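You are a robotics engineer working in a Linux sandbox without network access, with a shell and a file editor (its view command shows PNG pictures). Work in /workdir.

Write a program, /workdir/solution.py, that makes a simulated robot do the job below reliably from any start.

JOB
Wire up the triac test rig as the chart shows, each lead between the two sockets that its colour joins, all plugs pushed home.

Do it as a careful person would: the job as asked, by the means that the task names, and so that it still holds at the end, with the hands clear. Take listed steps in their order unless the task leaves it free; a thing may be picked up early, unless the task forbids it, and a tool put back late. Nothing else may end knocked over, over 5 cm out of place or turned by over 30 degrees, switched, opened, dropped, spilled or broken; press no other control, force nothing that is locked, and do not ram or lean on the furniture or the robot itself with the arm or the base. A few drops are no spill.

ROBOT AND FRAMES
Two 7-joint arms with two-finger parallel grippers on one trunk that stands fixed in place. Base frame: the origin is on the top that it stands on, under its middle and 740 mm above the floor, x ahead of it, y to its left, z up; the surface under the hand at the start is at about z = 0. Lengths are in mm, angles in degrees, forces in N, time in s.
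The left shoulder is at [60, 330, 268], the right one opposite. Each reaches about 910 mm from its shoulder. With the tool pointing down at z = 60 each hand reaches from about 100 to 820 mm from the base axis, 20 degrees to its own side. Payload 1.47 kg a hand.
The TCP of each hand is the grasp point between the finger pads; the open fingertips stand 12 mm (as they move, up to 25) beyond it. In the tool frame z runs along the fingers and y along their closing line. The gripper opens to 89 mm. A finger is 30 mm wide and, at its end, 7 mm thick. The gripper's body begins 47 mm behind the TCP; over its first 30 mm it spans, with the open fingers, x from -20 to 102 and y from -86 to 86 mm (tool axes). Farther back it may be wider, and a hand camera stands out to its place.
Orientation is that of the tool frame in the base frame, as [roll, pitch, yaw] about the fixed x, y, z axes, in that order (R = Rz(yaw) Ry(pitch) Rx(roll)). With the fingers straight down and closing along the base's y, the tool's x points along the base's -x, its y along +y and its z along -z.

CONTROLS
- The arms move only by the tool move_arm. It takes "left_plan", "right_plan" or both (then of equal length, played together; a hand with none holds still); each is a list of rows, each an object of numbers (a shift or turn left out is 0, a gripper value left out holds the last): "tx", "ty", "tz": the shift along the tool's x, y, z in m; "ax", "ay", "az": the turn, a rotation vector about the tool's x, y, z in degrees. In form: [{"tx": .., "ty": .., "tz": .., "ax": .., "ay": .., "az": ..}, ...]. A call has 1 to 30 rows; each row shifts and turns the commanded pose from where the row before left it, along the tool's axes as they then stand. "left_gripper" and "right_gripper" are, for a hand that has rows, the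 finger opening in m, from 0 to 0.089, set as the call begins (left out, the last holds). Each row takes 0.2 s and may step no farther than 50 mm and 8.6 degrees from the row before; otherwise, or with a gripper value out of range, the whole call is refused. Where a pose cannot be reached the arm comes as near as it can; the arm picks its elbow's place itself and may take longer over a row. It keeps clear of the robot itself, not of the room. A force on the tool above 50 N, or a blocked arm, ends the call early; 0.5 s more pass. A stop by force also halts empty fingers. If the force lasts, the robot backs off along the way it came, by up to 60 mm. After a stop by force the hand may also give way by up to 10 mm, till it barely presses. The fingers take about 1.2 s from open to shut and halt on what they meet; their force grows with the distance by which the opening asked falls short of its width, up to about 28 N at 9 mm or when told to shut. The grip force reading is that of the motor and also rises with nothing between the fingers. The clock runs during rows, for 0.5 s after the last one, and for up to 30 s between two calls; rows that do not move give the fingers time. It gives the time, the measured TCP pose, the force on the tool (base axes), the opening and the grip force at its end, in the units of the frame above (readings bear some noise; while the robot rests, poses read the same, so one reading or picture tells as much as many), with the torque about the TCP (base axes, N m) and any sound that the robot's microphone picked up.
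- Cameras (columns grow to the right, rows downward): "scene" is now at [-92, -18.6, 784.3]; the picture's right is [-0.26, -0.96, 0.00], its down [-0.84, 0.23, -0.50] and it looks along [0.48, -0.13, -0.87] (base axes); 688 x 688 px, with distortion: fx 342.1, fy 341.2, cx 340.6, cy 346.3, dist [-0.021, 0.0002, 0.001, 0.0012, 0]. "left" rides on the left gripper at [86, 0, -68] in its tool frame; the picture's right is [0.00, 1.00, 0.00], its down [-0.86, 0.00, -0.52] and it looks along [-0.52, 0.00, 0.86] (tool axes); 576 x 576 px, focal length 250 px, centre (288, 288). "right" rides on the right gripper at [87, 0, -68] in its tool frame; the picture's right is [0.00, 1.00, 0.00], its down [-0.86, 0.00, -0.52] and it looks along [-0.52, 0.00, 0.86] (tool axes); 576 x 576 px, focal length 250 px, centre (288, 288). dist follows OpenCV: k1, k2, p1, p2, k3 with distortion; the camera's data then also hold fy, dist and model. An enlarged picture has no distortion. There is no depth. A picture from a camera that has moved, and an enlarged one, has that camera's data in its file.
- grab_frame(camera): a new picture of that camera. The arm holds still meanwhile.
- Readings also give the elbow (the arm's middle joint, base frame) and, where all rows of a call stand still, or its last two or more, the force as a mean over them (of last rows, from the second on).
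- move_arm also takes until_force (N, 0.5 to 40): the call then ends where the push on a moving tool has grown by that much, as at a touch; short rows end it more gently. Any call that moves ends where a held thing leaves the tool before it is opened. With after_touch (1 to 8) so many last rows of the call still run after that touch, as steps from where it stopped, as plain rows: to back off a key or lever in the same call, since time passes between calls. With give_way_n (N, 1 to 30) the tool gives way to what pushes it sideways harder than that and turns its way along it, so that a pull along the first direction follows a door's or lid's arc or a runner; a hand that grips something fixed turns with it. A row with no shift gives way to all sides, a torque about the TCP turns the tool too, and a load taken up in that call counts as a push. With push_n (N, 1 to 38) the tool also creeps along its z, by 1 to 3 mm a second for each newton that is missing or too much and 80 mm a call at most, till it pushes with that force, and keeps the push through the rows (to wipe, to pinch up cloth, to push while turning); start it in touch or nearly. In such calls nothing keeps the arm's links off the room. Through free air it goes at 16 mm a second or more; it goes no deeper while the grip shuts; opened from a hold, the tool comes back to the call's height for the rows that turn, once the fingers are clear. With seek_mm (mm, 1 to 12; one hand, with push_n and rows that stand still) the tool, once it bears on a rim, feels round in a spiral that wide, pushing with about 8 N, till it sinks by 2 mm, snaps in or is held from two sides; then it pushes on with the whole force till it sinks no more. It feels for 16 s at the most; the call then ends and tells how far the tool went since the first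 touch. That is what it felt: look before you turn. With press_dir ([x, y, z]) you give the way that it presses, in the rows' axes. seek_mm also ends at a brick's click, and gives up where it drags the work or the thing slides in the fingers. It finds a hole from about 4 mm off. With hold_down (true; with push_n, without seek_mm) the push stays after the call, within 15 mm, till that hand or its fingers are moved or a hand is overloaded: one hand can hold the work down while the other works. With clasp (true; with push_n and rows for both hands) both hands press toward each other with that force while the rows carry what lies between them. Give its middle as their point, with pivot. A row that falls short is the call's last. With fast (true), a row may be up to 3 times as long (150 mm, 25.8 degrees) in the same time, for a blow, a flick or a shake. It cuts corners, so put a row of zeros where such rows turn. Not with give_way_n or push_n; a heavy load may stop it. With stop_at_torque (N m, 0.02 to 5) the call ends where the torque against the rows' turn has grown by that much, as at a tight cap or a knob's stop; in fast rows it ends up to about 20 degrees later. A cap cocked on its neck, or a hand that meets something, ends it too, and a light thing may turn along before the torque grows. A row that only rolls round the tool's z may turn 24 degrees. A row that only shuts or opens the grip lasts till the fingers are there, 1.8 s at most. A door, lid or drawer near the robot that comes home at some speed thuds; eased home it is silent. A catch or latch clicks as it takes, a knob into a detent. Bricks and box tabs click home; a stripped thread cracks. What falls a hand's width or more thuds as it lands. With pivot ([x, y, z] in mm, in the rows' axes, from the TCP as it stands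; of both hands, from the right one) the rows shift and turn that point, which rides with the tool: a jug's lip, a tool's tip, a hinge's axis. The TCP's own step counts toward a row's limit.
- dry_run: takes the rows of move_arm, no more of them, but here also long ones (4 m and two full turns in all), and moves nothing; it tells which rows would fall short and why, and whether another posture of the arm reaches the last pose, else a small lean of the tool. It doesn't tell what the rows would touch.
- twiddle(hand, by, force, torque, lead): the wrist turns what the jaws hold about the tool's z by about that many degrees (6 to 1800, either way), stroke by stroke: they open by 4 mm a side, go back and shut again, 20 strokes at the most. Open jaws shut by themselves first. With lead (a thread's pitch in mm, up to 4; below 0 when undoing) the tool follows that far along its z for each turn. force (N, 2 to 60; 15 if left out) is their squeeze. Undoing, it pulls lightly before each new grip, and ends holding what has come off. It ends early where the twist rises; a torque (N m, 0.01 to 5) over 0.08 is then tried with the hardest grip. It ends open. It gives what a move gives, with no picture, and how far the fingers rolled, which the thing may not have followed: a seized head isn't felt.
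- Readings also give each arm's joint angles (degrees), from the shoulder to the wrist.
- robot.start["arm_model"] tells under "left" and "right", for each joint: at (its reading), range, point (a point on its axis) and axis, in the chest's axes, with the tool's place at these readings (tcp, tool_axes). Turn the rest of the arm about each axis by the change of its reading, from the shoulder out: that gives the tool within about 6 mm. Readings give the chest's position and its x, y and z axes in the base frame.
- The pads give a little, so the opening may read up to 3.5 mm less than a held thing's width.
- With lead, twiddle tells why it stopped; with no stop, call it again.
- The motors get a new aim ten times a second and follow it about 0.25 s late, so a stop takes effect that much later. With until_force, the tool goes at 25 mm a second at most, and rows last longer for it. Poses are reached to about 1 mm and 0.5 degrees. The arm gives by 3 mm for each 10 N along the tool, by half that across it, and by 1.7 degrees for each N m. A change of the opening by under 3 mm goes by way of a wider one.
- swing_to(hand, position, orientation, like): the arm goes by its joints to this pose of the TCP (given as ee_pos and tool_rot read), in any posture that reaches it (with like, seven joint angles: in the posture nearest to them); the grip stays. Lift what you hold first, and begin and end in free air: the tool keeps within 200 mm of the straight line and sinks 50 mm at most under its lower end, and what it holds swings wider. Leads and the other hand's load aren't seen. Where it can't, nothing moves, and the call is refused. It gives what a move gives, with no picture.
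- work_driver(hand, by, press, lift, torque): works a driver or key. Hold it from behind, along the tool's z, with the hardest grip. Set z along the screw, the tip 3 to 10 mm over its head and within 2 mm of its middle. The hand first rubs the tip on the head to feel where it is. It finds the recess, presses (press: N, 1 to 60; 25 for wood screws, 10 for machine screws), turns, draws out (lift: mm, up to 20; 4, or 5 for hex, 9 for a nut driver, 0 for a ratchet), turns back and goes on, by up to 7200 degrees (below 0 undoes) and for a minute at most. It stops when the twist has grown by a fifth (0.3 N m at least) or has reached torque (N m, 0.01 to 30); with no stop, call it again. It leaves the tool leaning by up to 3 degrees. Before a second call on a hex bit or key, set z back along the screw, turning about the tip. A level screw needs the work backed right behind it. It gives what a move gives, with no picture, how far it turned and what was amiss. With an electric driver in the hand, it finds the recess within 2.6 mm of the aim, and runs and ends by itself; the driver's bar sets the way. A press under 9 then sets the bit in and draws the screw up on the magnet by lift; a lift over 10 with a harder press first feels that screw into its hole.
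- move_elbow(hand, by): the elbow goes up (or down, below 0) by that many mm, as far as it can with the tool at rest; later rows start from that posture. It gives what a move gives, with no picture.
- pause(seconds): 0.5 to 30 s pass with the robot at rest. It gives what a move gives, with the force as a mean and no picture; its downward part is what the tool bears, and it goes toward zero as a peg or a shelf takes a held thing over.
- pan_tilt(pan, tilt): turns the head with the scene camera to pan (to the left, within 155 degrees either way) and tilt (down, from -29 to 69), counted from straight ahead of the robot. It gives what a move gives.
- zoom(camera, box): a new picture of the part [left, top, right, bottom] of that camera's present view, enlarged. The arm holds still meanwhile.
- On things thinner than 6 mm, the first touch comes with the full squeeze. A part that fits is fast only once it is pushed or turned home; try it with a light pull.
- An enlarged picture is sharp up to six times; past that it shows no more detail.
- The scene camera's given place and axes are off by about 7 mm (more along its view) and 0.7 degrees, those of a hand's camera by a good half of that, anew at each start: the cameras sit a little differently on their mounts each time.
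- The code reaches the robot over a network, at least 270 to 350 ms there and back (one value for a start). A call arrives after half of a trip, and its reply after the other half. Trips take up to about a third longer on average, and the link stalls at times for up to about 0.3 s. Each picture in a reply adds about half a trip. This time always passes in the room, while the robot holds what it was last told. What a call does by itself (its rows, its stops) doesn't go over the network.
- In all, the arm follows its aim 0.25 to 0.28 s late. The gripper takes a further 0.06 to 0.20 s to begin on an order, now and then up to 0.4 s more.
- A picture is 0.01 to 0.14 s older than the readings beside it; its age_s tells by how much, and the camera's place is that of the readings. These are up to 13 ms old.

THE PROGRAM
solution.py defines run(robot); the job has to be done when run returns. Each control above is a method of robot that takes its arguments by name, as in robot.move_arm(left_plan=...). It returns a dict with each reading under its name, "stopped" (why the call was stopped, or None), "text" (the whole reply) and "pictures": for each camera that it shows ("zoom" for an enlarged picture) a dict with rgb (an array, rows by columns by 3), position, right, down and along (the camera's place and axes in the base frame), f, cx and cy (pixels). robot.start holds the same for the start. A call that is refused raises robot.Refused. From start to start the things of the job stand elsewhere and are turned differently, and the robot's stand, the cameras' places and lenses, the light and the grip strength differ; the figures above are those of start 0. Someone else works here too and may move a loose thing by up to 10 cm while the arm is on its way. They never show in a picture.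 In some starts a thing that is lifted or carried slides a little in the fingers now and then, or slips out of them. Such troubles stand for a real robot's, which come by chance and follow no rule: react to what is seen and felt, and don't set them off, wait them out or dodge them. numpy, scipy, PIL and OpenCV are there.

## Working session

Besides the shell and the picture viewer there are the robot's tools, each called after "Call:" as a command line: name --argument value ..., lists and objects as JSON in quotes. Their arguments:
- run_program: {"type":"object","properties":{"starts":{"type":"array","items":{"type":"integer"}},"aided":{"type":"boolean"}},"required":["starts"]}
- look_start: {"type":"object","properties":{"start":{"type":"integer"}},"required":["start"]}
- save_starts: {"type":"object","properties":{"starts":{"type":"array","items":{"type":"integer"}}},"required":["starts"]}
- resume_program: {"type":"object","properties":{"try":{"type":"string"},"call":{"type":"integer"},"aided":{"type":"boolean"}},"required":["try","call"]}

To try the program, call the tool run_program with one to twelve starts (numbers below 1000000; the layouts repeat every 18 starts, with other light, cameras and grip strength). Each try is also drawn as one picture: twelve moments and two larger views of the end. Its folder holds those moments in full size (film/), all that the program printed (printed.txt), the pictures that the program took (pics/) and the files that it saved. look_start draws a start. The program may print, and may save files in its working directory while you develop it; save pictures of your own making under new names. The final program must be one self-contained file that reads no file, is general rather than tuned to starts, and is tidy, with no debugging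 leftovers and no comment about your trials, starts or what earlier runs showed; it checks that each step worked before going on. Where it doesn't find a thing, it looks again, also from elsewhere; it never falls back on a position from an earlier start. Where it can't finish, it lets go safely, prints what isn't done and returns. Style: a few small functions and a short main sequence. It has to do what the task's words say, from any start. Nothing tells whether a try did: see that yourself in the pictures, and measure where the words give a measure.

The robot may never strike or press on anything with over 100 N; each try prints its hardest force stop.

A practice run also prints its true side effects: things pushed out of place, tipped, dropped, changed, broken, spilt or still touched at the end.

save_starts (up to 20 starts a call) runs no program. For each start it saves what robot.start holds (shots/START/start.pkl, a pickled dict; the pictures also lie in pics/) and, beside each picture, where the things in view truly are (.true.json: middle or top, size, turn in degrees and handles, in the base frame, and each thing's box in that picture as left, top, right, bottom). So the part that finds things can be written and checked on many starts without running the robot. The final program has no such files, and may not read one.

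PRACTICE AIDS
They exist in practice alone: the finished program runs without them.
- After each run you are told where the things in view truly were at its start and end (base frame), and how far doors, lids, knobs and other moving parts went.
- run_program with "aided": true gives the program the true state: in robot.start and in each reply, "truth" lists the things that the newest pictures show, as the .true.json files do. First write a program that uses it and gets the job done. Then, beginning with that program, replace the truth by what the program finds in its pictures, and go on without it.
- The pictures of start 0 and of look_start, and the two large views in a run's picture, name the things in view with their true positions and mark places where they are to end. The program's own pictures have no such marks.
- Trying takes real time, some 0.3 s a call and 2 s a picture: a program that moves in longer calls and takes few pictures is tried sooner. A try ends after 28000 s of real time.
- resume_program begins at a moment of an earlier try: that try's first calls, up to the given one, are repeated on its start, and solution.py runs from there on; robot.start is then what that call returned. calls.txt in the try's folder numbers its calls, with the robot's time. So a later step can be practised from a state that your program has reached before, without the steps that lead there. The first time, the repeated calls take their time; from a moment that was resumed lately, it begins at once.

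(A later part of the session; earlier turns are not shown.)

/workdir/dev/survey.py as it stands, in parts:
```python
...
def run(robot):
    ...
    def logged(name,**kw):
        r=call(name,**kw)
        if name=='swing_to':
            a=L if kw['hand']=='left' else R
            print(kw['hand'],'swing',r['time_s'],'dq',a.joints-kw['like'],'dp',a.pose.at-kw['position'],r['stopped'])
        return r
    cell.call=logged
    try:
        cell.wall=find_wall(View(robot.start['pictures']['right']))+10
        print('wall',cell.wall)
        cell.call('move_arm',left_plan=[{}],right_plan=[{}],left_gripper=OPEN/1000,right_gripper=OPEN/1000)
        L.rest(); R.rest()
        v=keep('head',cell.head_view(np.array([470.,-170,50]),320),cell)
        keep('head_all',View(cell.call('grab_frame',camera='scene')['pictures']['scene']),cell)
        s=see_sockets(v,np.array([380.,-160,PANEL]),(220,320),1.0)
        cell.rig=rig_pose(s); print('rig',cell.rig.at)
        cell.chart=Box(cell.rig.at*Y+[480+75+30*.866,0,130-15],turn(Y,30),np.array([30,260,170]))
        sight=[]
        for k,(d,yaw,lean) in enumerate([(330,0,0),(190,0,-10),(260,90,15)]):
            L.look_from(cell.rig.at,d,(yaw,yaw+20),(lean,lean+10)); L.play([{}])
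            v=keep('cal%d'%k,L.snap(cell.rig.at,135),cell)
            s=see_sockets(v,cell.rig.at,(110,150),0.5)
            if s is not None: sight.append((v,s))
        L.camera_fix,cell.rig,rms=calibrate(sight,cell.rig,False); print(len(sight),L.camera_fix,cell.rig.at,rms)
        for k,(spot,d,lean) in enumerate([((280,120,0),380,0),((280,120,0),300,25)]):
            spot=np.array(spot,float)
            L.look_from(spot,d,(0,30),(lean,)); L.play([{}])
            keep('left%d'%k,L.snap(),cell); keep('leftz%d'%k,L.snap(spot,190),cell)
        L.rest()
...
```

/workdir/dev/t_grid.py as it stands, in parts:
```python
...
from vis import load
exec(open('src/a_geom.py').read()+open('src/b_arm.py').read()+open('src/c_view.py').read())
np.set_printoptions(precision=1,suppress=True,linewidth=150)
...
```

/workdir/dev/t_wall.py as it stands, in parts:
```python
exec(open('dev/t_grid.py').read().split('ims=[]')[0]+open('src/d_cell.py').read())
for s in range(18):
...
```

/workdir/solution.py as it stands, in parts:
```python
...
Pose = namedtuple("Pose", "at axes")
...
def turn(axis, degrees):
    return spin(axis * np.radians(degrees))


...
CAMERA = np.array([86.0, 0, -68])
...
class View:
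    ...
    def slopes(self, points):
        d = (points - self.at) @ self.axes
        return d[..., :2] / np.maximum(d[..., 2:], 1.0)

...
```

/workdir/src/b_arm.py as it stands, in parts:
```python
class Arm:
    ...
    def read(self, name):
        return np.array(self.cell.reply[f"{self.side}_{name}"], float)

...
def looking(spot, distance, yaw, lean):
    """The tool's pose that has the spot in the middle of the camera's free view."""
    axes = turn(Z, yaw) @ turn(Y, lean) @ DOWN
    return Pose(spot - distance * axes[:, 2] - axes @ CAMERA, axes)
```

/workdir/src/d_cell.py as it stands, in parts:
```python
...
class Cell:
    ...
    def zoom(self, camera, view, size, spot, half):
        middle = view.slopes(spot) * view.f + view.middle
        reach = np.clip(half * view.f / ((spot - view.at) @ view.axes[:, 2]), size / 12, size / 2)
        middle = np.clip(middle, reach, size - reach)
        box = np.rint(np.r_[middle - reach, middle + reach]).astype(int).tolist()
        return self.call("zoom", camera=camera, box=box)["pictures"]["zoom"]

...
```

View /tmp/a.png

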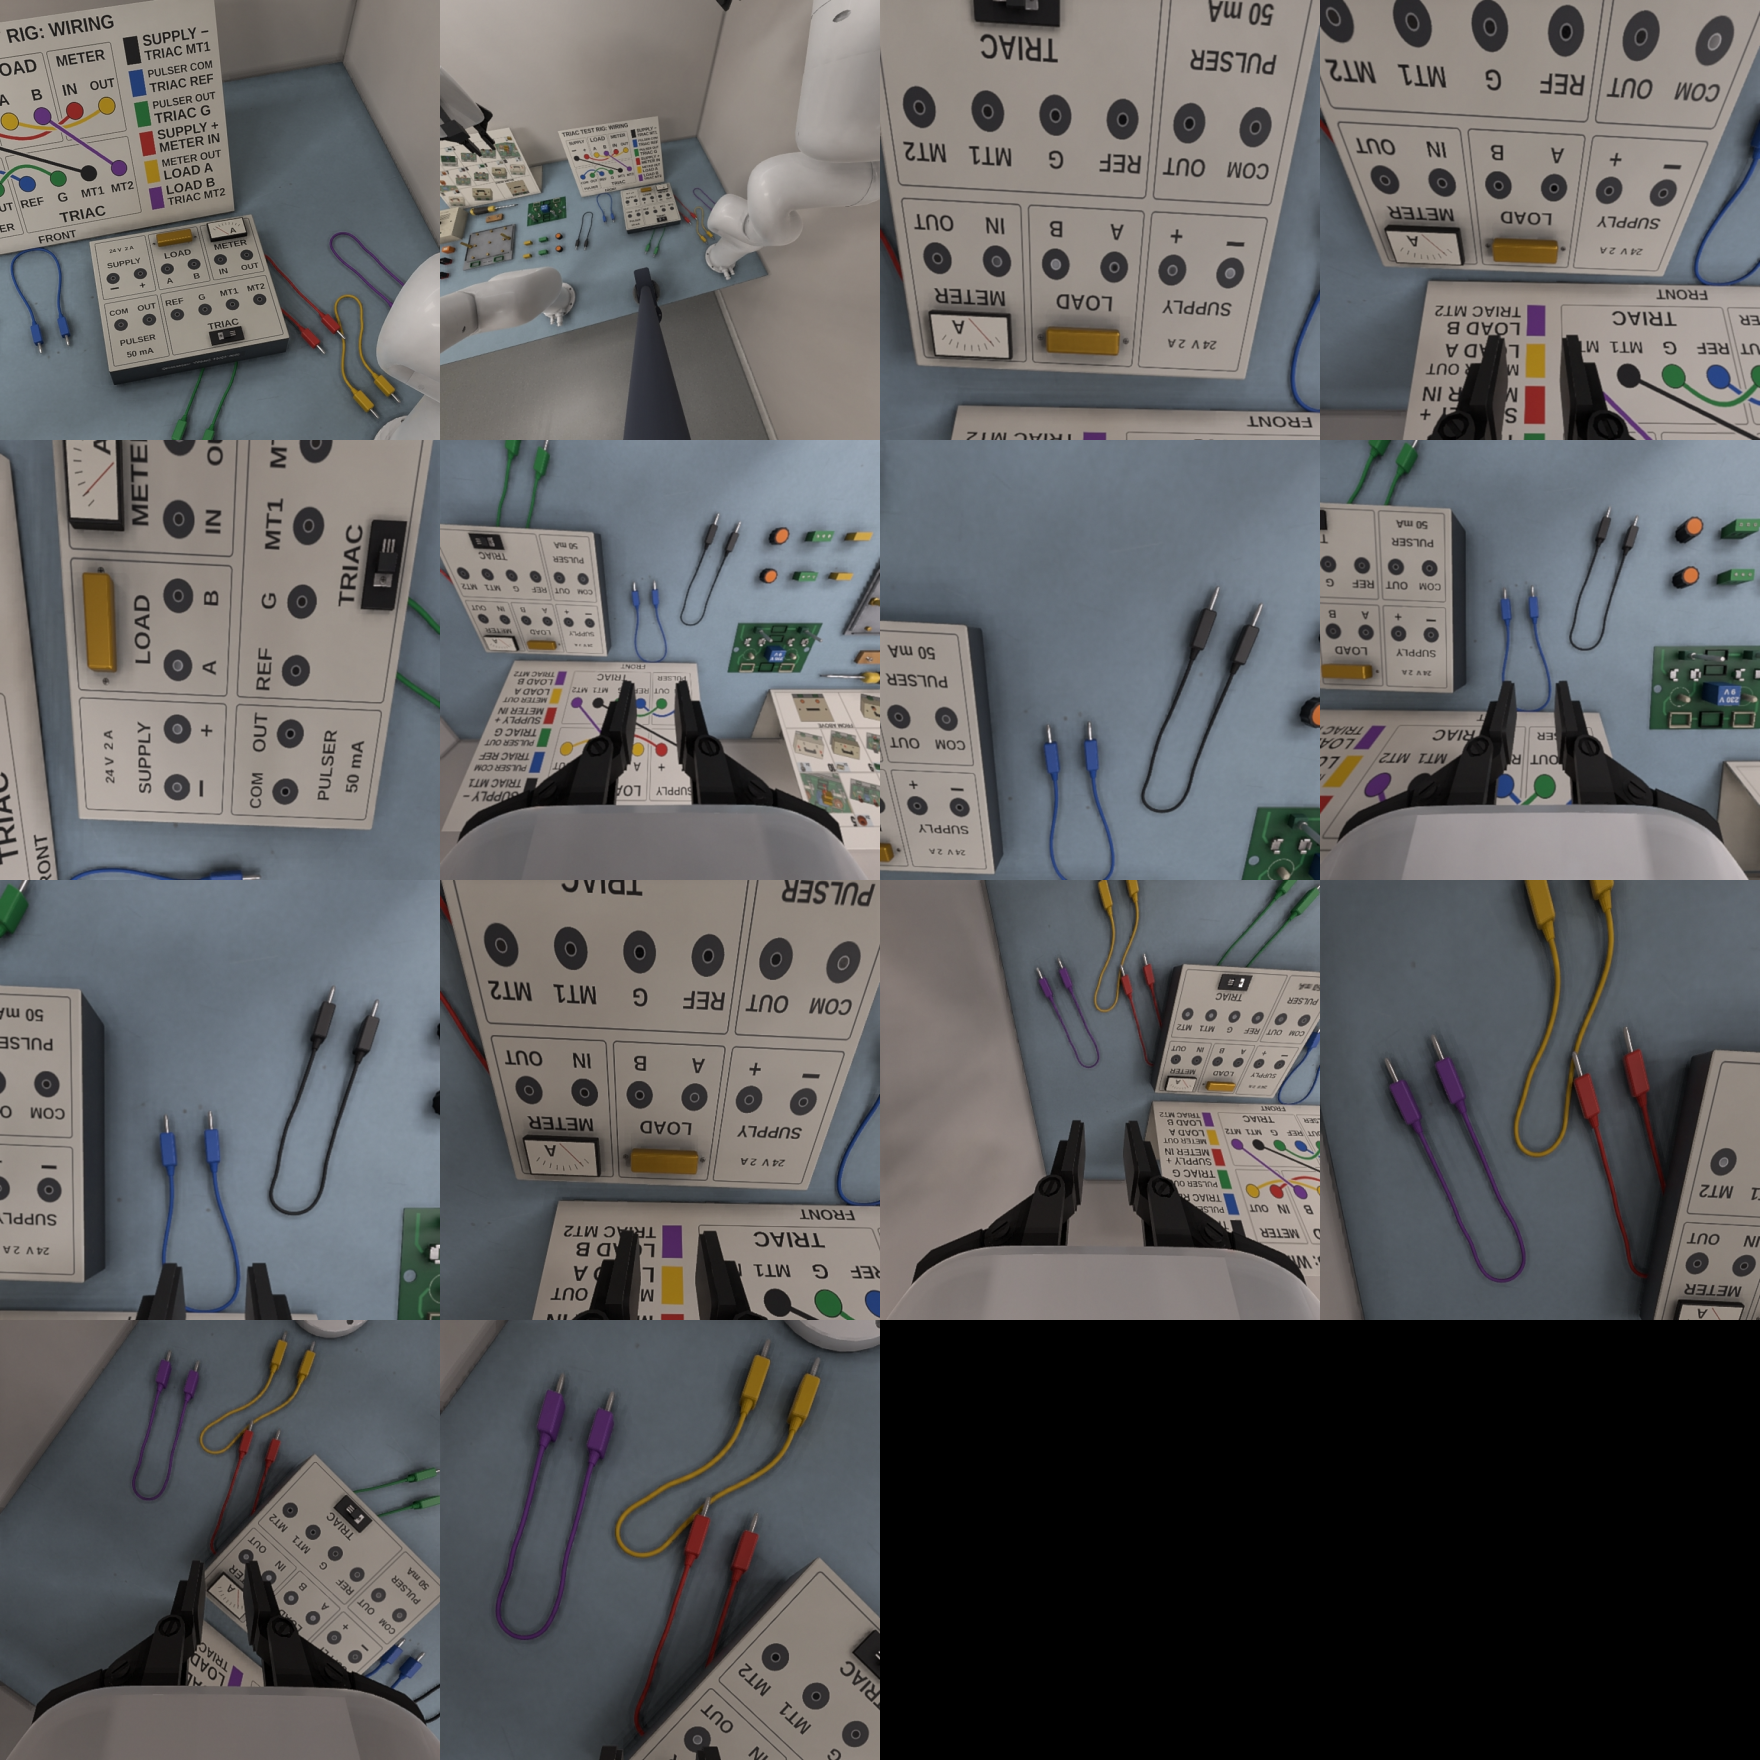

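```bash
cd /workdir; python - <<'E'
s=open('src/d_cell.py').read()
s=s.replace('''        middle = view.slopes(spot) * view.f + view.middle
        reach = np.clip(half * view.f / ((spot - view.at) @ view.axes[:, 2]), size / 12, size / 2)
        middle = np.clip(middle, reach, size - reach)
''','''        ring = spot + half * np.array([turn(Z, angle) @ X for angle in range(0, 360, 30)])
        pixels = np.clip(view.slopes(ring) * view.f + view.middle, 0, size)
        reach = max(np.ptp(pixels, axis=0).max() / 2, size / 12)
        middle = np.clip((pixels.min(0) + pixels.max(0)) / 2, reach, size - reach)
''')
open('src/d_cell.py','w').write(s)
s=open('src/b_arm.py').read()
s=s.replace('''    return Pose(spot - distance * axes[:, 2] - axes @ CAMERA, axes)''','''    return Pose(spot - axes @ (CAMERA + distance * np.array([-0.17, 0, 0.98])), axes)''')
open('src/b_arm.py','w').write(s)
s=open('dev/survey.py').read()
s=s.replace("np.array([470.,-170,50]),320","np.array([500.,-120,80]),380").replace("[(330,0,0),(190,0,-10),(260,90,15)]","[(330,0,0),(190,0,5),(300,90,10)]").replace("cell.rig.at,135","cell.rig.at,130")
s=s.replace("cell.rig.at*Y+[480+75+30*.866,0,130-15],turn(Y,30),np.array([30,260,170])","cell.rig.at*Y+[470+75+30*.866,40,130-15],turn(Y,30),np.array([30,330,170])")
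s=s.replace("            print(kw['hand'],'swing'","            if np.abs(a.joints-kw['like'])[[1,3,5]].max()>3 or r['stopped']: print(kw['hand'],'swing'")
open('dev/survey.py','w').write(s)
E
cat src/[a-d]_*.py dev/survey.py > solution.py
```

```text
(no output)
```

Call:
run_program --starts '[0,1,2,3,4,5,6,7,8]' --aided true

```text
start 0: the program ran to its end; ended at 52 s after 34 calls; force stops 0; side effects: none; picture: runs/012_start0/film.png
truly, at the start (base frame, mm): black lead middle [484.0, 129.0, 3.0]; black plug middle [386.0, 146.0, 6.0], turned -89.0 degrees; black plug middle [386.0, 108.0, 6.0], turned -89.0 degrees; blue lead middle [303.0, 0.0, 3.0]; blue plug middle [205.0, 19.0, 6.0], turned -90.0 degrees; blue plug middle [205.0, -19.0, 6.0], turned -90.0 degrees; green lead middle [405.0, 26.0, 3.0]; green plug middle [308.0, 50.0, 6.0], turned -93.0 degrees; green plug middle [307.0, 12.0, 6.0], turned -93.0 degrees; red lead middle [291.0, -301.0, 3.0]; red plug middle [193.0, -276.0, 6.0], turned -89.0 degrees; red plug middle [194.0, -314.0, 6.0], turned -89.0 degrees; yellow lead middle [351.0, -400.0, 4.0]; yellow plug middle [251.0, -392.0, 6.0], turned -85.0 degrees; yellow plug middle [258.0, -430.0, 6.0], turned -84.0 degrees; purple lead middle [346.0, -447.0, 4.0]
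truly, at the end (base frame, mm): black lead middle [484.0, 129.0, 3.0]; black plug middle [386.0, 146.0, 6.0], turned -89.0 degrees; black plug middle [386.0, 108.0, 6.0], turned -89.0 degrees; blue lead middle [303.0, 0.0, 3.0]; blue plug middle [205.0, 19.0, 6.0], turned -90.0 degrees; blue plug middle [205.0, -19.0, 6.0], turned -90.0 degrees; green lead middle [405.0, 26.0, 3.0]; green plug middle [308.0, 50.0, 6.0], turned -93.0 degrees; green plug middle [307.0, 12.0, 6.0], turned -93.0 degrees; red lead middle [291.0, -301.0, 3.0]; red plug middle [193.0, -276.0, 6.0], turned -89.0 degrees; red plug middle [194.0, -314.0, 6.0], turned -89.0 degrees; yellow lead middle [351.0, -400.0, 4.0]; yellow plug middle [251.0, -392.0, 6.0], turned -85.0 degrees; yellow plug middle [258.0, -430.0, 6.0], turned -84.0 degrees; purple lead middle [346.0, -447.0, 4.0]
wall -534.0
rig [ 387.8 -158.1   48. ]
3 [ 0.6 -1.  13.4 -0.3 -0.4  0.9] [ 380.6 -153.3   48. ] 0.646724032357424
[ 1.9  4.7 -7.6 -0.1 -0.3  0.6] 0.2786064670895235

start 1: the program ran to its end; ended at 54 s after 34 calls; force stops 0; side effects: none; picture: runs/012_start1/film.png
truly, at the start (base frame, mm): black lead middle [358.0, 200.0, 3.0]; black plug middle [270.0, 246.0, 6.0], turned -106.0 degrees; black plug middle [259.0, 209.0, 6.0], turned -106.0 degrees; blue lead middle [455.0, 103.0, 3.0]; blue plug middle [359.0, 115.0, 6.0], turned -86.0 degrees; blue plug middle [362.0, 77.0, 6.0], turned -86.0 degrees; green lead middle [244.0, -112.0, 3.0]; green plug middle [174.0, -42.0, 6.0], turned -124.0 degrees; green plug middle [152.0, -74.0, 6.0], turned -124.0 degrees; red lead middle [357.0, -234.0, 3.0]; red plug middle [260.0, -254.0, 6.0], turned -67.0 degrees; red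 plug middle [274.0, -289.0, 6.0], turned -67.0 degrees; yellow lead middle [253.0, -310.0, 3.0]; yellow plug middle [153.0, -292.0, 6.0], turned -69.0 degrees; yellow plug middle [167.0, -327.0, 6.0], turned -69.0 degrees; purple lead middle [363.0, -372.0, 3.0]
truly, at the end (base frame, mm): black lead middle [358.0, 200.0, 3.0]; black plug middle [270.0, 246.0, 6.0], turned -106.0 degrees; black plug middle [259.0, 209.0, 6.0], turned -106.0 degrees; blue lead middle [455.0, 103.0, 3.0]; blue plug middle [359.0, 115.0, 6.0], turned -86.0 degrees; blue plug middle [362.0, 77.0, 6.0], turned -86.0 degrees; green lead middle [244.0, -112.0, 3.0]; green plug middle [174.0, -42.0, 6.0], turned -124.0 degrees; green plug middle [152.0, -74.0, 6.0], turned -124.0 degrees; red lead middle [357.0, -234.0, 3.0]; red plug middle [260.0, -254.0, 6.0], turned -67.0 degrees; red plug middle [274.0, -289.0, 6.0], turned -67.0 degrees; yellow lead middle [253.0, -310.0, 3.0]; yellow plug middle [153.0, -292.0, 6.0], turned -69.0 degrees; yellow plug middle [167.0, -327.0, 6.0], turned -69.0 degrees; purple lead middle [363.0, -372.0, 3.0]
wall -476.0
rig [373.9 -93.6  48. ]
3 [ 3.4  1.5 -5.1  0.2  0.   0.3] [360.4 -97.4  48. ] 0.26941982295115874
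[-2.5  1.  -4.   0.4 -0.6 -0.2] 0.2464940819226078

start 2: the program ran to its end; ended at 56 s after 34 calls; force stops 0; side effects: none; picture: runs/012_start2/film.png
truly, at the start (base frame, mm): black lead middle [271.0, 172.0, 3.0]; black plug middle [195.0, 177.0, 6.0], turned -115.0 degrees; black plug middle [179.0, 143.0, 6.0], turned -115.0 degrees; blue lead middle [399.0, 116.0, 3.0]; blue plug middle [314.0, 167.0, 6.0], turned -110.0 degrees; blue plug middle [301.0, 131.0, 6.0], turned -110.0 degrees; green lead middle [278.0, 39.0, 42.0]; green plug middle [198.0, 60.0, 6.0], turned -86.0 degrees; green plug middle [201.0, 22.0, 6.0], turned -86.0 degrees; red lead middle [463.0, -273.0, 3.0]; red plug middle [389.0, -268.0, 6.0], turned -70.0 degrees; red plug middle [403.0, -304.0, 6.0], turned -70.0 degrees; yellow lead middle [306.0, -356.0, 3.0]; yellow plug middle [207.0, -342.0, 6.0], turned -87.0 degrees; yellow plug middle [209.0, -380.0, 6.0], turned -87.0 degrees; purple lead middle [362.0, -457.0, 3.0]
truly, at the end (base frame, mm): black lead middle [271.0, 172.0, 3.0]; black plug middle [195.0, 177.0, 6.0], turned -115.0 degrees; black plug middle [179.0, 143.0, 6.0], turned -115.0 degrees; blue lead middle [399.0, 116.0, 3.0]; blue plug middle [314.0, 167.0, 6.0], turned -110.0 degrees; blue plug middle [301.0, 131.0, 6.0], turned -110.0 degrees; green lead middle [278.0, 39.0, 42.0]; green plug middle [198.0, 60.0, 6.0], turned -86.0 degrees; green plug middle [201.0, 22.0, 6.0], turned -86.0 degrees; red lead middle [463.0, -273.0, 3.0]; red plug middle [389.0, -268.0, 6.0], turned -70.0 degrees; red plug middle [403.0, -304.0, 6.0], turned -70.0 degrees; yellow lead middle [306.0, -356.0, 3.0]; yellow plug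 middle [207.0, -342.0, 6.0], turned -87.0 degrees; yellow plug middle [209.0, -380.0, 6.0], turned -87.0 degrees; purple lead middle [362.0, -457.0, 3.0]
wall -482.0
rig [354.  -88.1  48. ]
3 [ 0.3 -0.1 -0.1 -0.  -0.2 -0.2] [363.7 -90.5  48. ] 0.19491671439138614
[-2.7 -1.8  0.9  0.3  0.  -0.2] 0.2413902622889021

start 3: the program ran to its end; ended at 54 s after 34 calls; force stops 0; side effects: none; picture: runs/012_start3/film.png
truly, at the start (base frame, mm): black lead middle [268.0, 275.0, 3.0]; black plug middle [169.0, 254.0, 6.0], turned -62.0 degrees; black plug middle [187.0, 220.0, 6.0], turned -62.0 degrees; blue lead middle [305.0, 163.0, 3.0]; blue plug middle [207.0, 181.0, 6.0], turned -90.0 degrees; blue plug middle [207.0, 143.0, 6.0], turned -90.0 degrees; green lead middle [214.0, 28.0, 3.0]; green plug middle [164.0, 9.0, 6.0], turned -119.0 degrees; green plug middle [146.0, -25.0, 6.0], turned -119.0 degrees; red lead middle [461.0, -290.0, 3.0]; red plug middle [364.0, -269.0, 6.0], turned -91.0 degrees; red plug middle [363.0, -307.0, 6.0], turned -91.0 degrees; yellow lead middle [381.0, -333.0, 3.0]; yellow plug middle [279.0, -328.0, 6.0], turned -74.0 degrees; yellow plug middle [289.0, -364.0, 6.0], turned -74.0 degrees; purple lead middle [307.0, -435.0, 3.0]
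truly, at the end (base frame, mm): black lead middle [268.0, 275.0, 3.0]; black plug middle [169.0, 254.0, 6.0], turned -62.0 degrees; black plug middle [187.0, 220.0, 6.0], turned -62.0 degrees; blue lead middle [305.0, 163.0, 3.0]; blue plug middle [207.0, 181.0, 6.0], turned -90.0 degrees; blue plug middle [207.0, 143.0, 6.0], turned -90.0 degrees; green lead middle [214.0, 28.0, 3.0]; green plug middle [164.0, 9.0, 6.0], turned -119.0 degrees; green plug middle [146.0, -25.0, 6.0], turned -119.0 degrees; red lead middle [461.0, -290.0, 3.0]; red plug middle [364.0, -269.0, 6.0], turned -91.0 degrees; red plug middle [363.0, -307.0, 6.0], turned -91.0 degrees; yellow lead middle [381.0, -333.0, 3.0]; yellow plug middle [279.0, -328.0, 6.0], turned -74.0 degrees; yellow plug middle [289.0, -364.0, 6.0], turned -74.0 degrees; purple lead middle [307.0, -435.0, 3.0]
wall -478.0
rig [ 324.  -103.1   48. ]
3 [-2.   1.3  3.9 -0.5 -0.5 -0. ] [326.3 -98.6  48. ] 0.25721678081012067
[-0.9 -2.  -3.5  0.1 -0.2 -0.6] 0.30058567634671307

start 4: the program ran to its end; ended at 55 s after 34 calls; force stops 0; side effects: none; picture: runs/012_start4/film.png
truly, at the start (base frame, mm): black lead middle [346.0, 174.0, 3.0]; black plug middle [246.0, 178.0, 6.0], turned -82.0 degrees; black plug middle [252.0, 140.0, 6.0], turned -82.0 degrees; blue lead middle [261.0, 12.0, 3.0]; blue plug middle [163.0, -2.0, 6.0], turned -72.0 degrees; blue plug middle [175.0, -38.0, 6.0], turned -72.0 degrees; green lead middle [351.0, 0.0, 4.0]; green plug middle [253.0, 17.0, 6.0], turned -88.0 degrees; green plug middle [253.0, -25.0, 6.0], turned -87.0 degrees; red lead middle [280.0, -263.0, 38.0]; red plug middle [195.0, -262.0, 6.0], turned -83.0 degrees; red plug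 middle [199.0, -299.0, 6.0], turned -83.0 degrees; yellow lead middle [348.0, -367.0, 4.0]; yellow plug middle [254.0, -399.0, 6.0], turned -61.0 degrees; yellow plug middle [272.0, -432.0, 6.0], turned -60.0 degrees; purple lead middle [273.0, -423.0, 3.0]
truly, at the end (base frame, mm): black lead middle [346.0, 174.0, 3.0]; black plug middle [246.0, 178.0, 6.0], turned -82.0 degrees; black plug middle [252.0, 140.0, 6.0], turned -82.0 degrees; blue lead middle [261.0, 12.0, 3.0]; blue plug middle [163.0, -2.0, 6.0], turned -72.0 degrees; blue plug middle [175.0, -38.0, 6.0], turned -72.0 degrees; green lead middle [351.0, 0.0, 4.0]; green plug middle [253.0, 17.0, 6.0], turned -88.0 degrees; green plug middle [253.0, -25.0, 6.0], turned -87.0 degrees; red lead middle [280.0, -263.0, 38.0]; red plug middle [195.0, -262.0, 6.0], turned -83.0 degrees; red plug middle [199.0, -299.0, 6.0], turned -83.0 degrees; yellow lead middle [348.0, -367.0, 4.0]; yellow plug middle [254.0, -399.0, 6.0], turned -61.0 degrees; yellow plug middle [272.0, -432.0, 6.0], turned -60.0 degrees; purple lead middle [273.0, -423.0, 3.0]
wall -586.0
rig [ 406.8 -194.5   48. ]
3 [-1.   0.9 -0.  -0.2 -0.4 -0.2] [ 410.7 -197.4   48. ] 0.1900557364796306
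[-1.7  0.6  0.9  0.1  0.4 -0. ] 0.30582931034006094

start 5: the program ran to its end; ended at 54 s after 34 calls; force stops 0; side effects: none; picture: runs/012_start5/film.png
truly, at the start (base frame, mm): black lead middle [385.0, 132.0, 3.0]; black plug middle [310.0, 197.0, 6.0], turned -120.0 degrees; black plug middle [291.0, 164.0, 6.0], turned -120.0 degrees; blue lead middle [256.0, -16.0, 3.0]; blue plug middle [164.0, 16.0, 6.0], turned -104.0 degrees; blue plug middle [155.0, -21.0, 6.0], turned -104.0 degrees; green lead middle [467.0, 71.0, 3.0]; green plug middle [371.0, 44.0, 6.0], turned -63.0 degrees; green plug middle [388.0, 10.0, 6.0], turned -63.0 degrees; red lead middle [261.0, -190.0, 3.0]; red plug middle [167.0, -222.0, 6.0], turned -60.0 degrees; red plug middle [186.0, -255.0, 6.0], turned -60.0 degrees; yellow lead middle [296.0, -379.0, 3.0]; yellow plug middle [196.0, -377.0, 6.0], turned -80.0 degrees; yellow plug middle [203.0, -415.0, 6.0], turned -80.0 degrees; purple lead middle [318.0, -495.0, 3.0]
truly, at the end (base frame, mm): black lead middle [385.0, 132.0, 3.0]; black plug middle [310.0, 197.0, 6.0], turned -120.0 degrees; black plug middle [291.0, 164.0, 6.0], turned -120.0 degrees; blue lead middle [256.0, -16.0, 3.0]; blue plug middle [164.0, 16.0, 6.0], turned -104.0 degrees; blue plug middle [155.0, -21.0, 6.0], turned -104.0 degrees; green lead middle [467.0, 71.0, 3.0]; green plug middle [371.0, 44.0, 6.0], turned -63.0 degrees; green plug middle [388.0, 10.0, 6.0], turned -63.0 degrees; red lead middle [261.0, -190.0, 3.0]; red plug middle [167.0, -222.0, 6.0], turned -60.0 degrees; red plug middle [186.0, -255.0, 6.0], turned -60.0 degrees; yellow lead middle [296.0, -379.0, 3.0]; yellow plug middle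 [196.0, -377.0, 6.0], turned -80.0 degrees; yellow plug middle [203.0, -415.0, 6.0], turned -80.0 degrees; purple lead middle [318.0, -495.0, 3.0]
wall -532.0
rig [ 380.1 -163.4   48. ]
3 [-2.3  0.5  4.3 -0.1  0.1 -0. ] [ 380.3 -155.2   48. ] 0.22050110028621583
[-3.8  2.1  3.6 -0.3  0.  -0.1] 0.20708188862551227
right swing 52.0 dq [ 0.8 -4.1 -2.1 -0.2  3.3  0.1 -3.2] dp [ 0.4 -0.3  0.9] None

start 6: the program ran to its end; ended at 51 s after 34 calls; force stops 0; side effects: none; picture: runs/012_start6/film.png
truly, at the start (base frame, mm): black lead middle [274.0, 138.0, 6.0]; black plug middle [199.0, 205.0, 6.0], turned -117.0 degrees; black plug middle [182.0, 171.0, 6.0], turned -117.0 degrees; blue lead middle [414.0, 196.0, 3.0]; blue plug middle [314.0, 192.0, 6.0], turned -77.0 degrees; blue plug middle [323.0, 155.0, 6.0], turned -77.0 degrees; green lead middle [266.0, 64.0, 3.0]; green plug middle [167.0, 61.0, 6.0], turned -77.0 degrees; green plug middle [175.0, 24.0, 6.0], turned -77.0 degrees; red lead middle [307.0, -231.0, 3.0]; red plug middle [208.0, -234.0, 6.0], turned -77.0 degrees; red plug middle [216.0, -271.0, 6.0], turned -77.0 degrees; yellow lead middle [277.0, -304.0, 3.0]; yellow plug middle [182.0, -333.0, 6.0], turned -62.0 degrees; purple lead middle [375.0, -370.0, 3.0]; purple plug middle [279.0, -398.0, 6.0], turned -63.0 degrees
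truly, at the end (base frame, mm): black lead middle [274.0, 138.0, 6.0]; black plug middle [199.0, 205.0, 6.0], turned -117.0 degrees; black plug middle [182.0, 171.0, 6.0], turned -117.0 degrees; blue lead middle [414.0, 196.0, 3.0]; blue plug middle [314.0, 192.0, 6.0], turned -77.0 degrees; blue plug middle [323.0, 155.0, 6.0], turned -77.0 degrees; green lead middle [266.0, 64.0, 3.0]; green plug middle [167.0, 61.0, 6.0], turned -77.0 degrees; green plug middle [175.0, 24.0, 6.0], turned -77.0 degrees; red lead middle [307.0, -231.0, 3.0]; red plug middle [208.0, -234.0, 6.0], turned -77.0 degrees; red plug middle [216.0, -271.0, 6.0], turned -77.0 degrees; yellow lead middle [277.0, -304.0, 3.0]; yellow plug middle [182.0, -333.0, 6.0], turned -62.0 degrees; yellow plug middle [200.0, -366.0, 6.0], turned -62.0 degrees; purple lead middle [375.0, -370.0, 3.0]
wall -484.0
rig [393.4 -99.7  48. ]
3 [ 1.4 -3.5 -3.8  0.4  0.   0.1] [ 381.3 -106.6   48. ] 0.23185967588383988
[-2.5  0.8 -2.3 -0.   0.1  0.4] 0.27301244983593376

start 7: the program ran to its end; ended at 52 s after 34 calls; force stops 0; side effects: none; picture: runs/012_start7/film.png
truly, at the start (base frame, mm): black lead middle [282.0, 277.0, 3.0]; black plug middle [182.0, 258.0, 6.0], turned -55.0 degrees; black plug middle [203.0, 226.0, 6.0], turned -55.0 degrees; blue lead middle [305.0, 143.0, 3.0]; blue plug middle [209.0, 166.0, 6.0], turned -93.0 degrees; blue plug middle [207.0, 128.0, 6.0], turned -93.0 degrees; green lead middle [282.0, 18.0, 3.0]; green plug middle [199.0, 34.0, 6.0], turned -115.0 degrees; green plug middle [184.0, -1.0, 6.0], turned -115.0 degrees; red lead middle [342.0, -249.0, 3.0]; red plug middle [240.0, -251.0, 6.0], turned -66.0 degrees; red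 plug middle [255.0, -286.0, 6.0], turned -66.0 degrees; yellow lead middle [279.0, -349.0, 3.0]; yellow plug middle [184.0, -320.0, 6.0], turned -96.0 degrees; yellow plug middle [180.0, -358.0, 6.0], turned -96.0 degrees; purple lead middle [381.0, -413.0, 3.0]
truly, at the end (base frame, mm): black lead middle [282.0, 277.0, 3.0]; black plug middle [182.0, 258.0, 6.0], turned -55.0 degrees; black plug middle [203.0, 226.0, 6.0], turned -55.0 degrees; blue lead middle [305.0, 143.0, 3.0]; blue plug middle [209.0, 166.0, 6.0], turned -93.0 degrees; blue plug middle [207.0, 128.0, 6.0], turned -93.0 degrees; green lead middle [282.0, 18.0, 3.0]; green plug middle [199.0, 34.0, 6.0], turned -115.0 degrees; green plug middle [184.0, -1.0, 6.0], turned -115.0 degrees; red lead middle [342.0, -249.0, 3.0]; red plug middle [240.0, -251.0, 6.0], turned -66.0 degrees; red plug middle [255.0, -286.0, 6.0], turned -66.0 degrees; yellow lead middle [279.0, -349.0, 3.0]; yellow plug middle [184.0, -320.0, 6.0], turned -96.0 degrees; yellow plug middle [180.0, -358.0, 6.0], turned -96.0 degrees; purple lead middle [381.0, -413.0, 3.0]
wall -486.0
rig [ 414.2 -115.6   48. ]
3 [ 1.4  6.7 -3.  -0.2  0.3 -0.2] [ 396.9 -105.4   48. ] 0.2641599525594727
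[ 1.8  3.5  1.7  0.3  0.3 -0.9] 0.25199805250531504

start 8: the program ran to its end; ended at 53 s after 34 calls; force stops 0; side effects: none; picture: runs/012_start8/film.png
truly, at the start (base frame, mm): black lead middle [294.0, 268.0, 3.0]; black plug middle [195.0, 266.0, 6.0], turned -78.0 degrees; black plug middle [202.0, 229.0, 6.0], turned -78.0 degrees; blue lead middle [269.0, 143.0, 3.0]; blue plug middle [171.0, 157.0, 6.0], turned -87.0 degrees; blue plug middle [172.0, 119.0, 6.0], turned -87.0 degrees; green lead middle [262.0, 68.0, 3.0]; green plug middle [173.0, 22.0, 6.0], turned -52.0 degrees; green plug middle [197.0, -8.0, 6.0], turned -52.0 degrees; red lead middle [247.0, -249.0, 3.0]; red plug middle [183.0, -173.0, 6.0], turned -129.0 degrees; red plug middle [159.0, -203.0, 6.0], turned -129.0 degrees; yellow lead middle [394.0, -369.0, 3.0]; yellow plug middle [305.0, -325.0, 6.0], turned -102.0 degrees; yellow plug middle [295.0, -362.0, 6.0], turned -106.0 degrees; purple lead middle [323.0, -366.0, 4.0]
truly, at the end (base frame, mm): black lead middle [294.0, 268.0, 3.0]; black plug middle [195.0, 266.0, 6.0], turned -78.0 degrees; black plug middle [202.0, 229.0, 6.0], turned -78.0 degrees; blue lead middle [269.0, 143.0, 3.0]; blue plug middle [171.0, 157.0, 6.0], turned -87.0 degrees; blue plug middle [172.0, 119.0, 6.0], turned -87.0 degrees; green lead middle [262.0, 68.0, 3.0]; green plug middle [173.0, 22.0, 6.0], turned -52.0 degrees; green plug middle [197.0, -8.0, 6.0], turned -52.0 degrees; red lead middle [247.0, -249.0, 3.0]; red plug middle [183.0, -173.0, 6.0], turned -129.0 degrees; red plug middle [159.0, -203.0, 6.0], turned -129.0 degrees; yellow lead middle [394.0, -369.0, 3.0]; yellow plug middle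 [305.0, -325.0, 6.0], turned -102.0 degrees; yellow plug middle [295.0, -362.0, 6.0], turned -106.0 degrees; purple lead middle [323.0, -366.0, 4.0]
wall -484.0
rig [ 367.1 -112.5   48. ]
3 [-1.1  0.3  2.1  0.   0.4 -0.2] [ 358.2 -101.7   48. ] 0.2563315789053032
[-0.3  0.2 -4.1  0.6  0.2 -0.3] 0.2525197740488102
```

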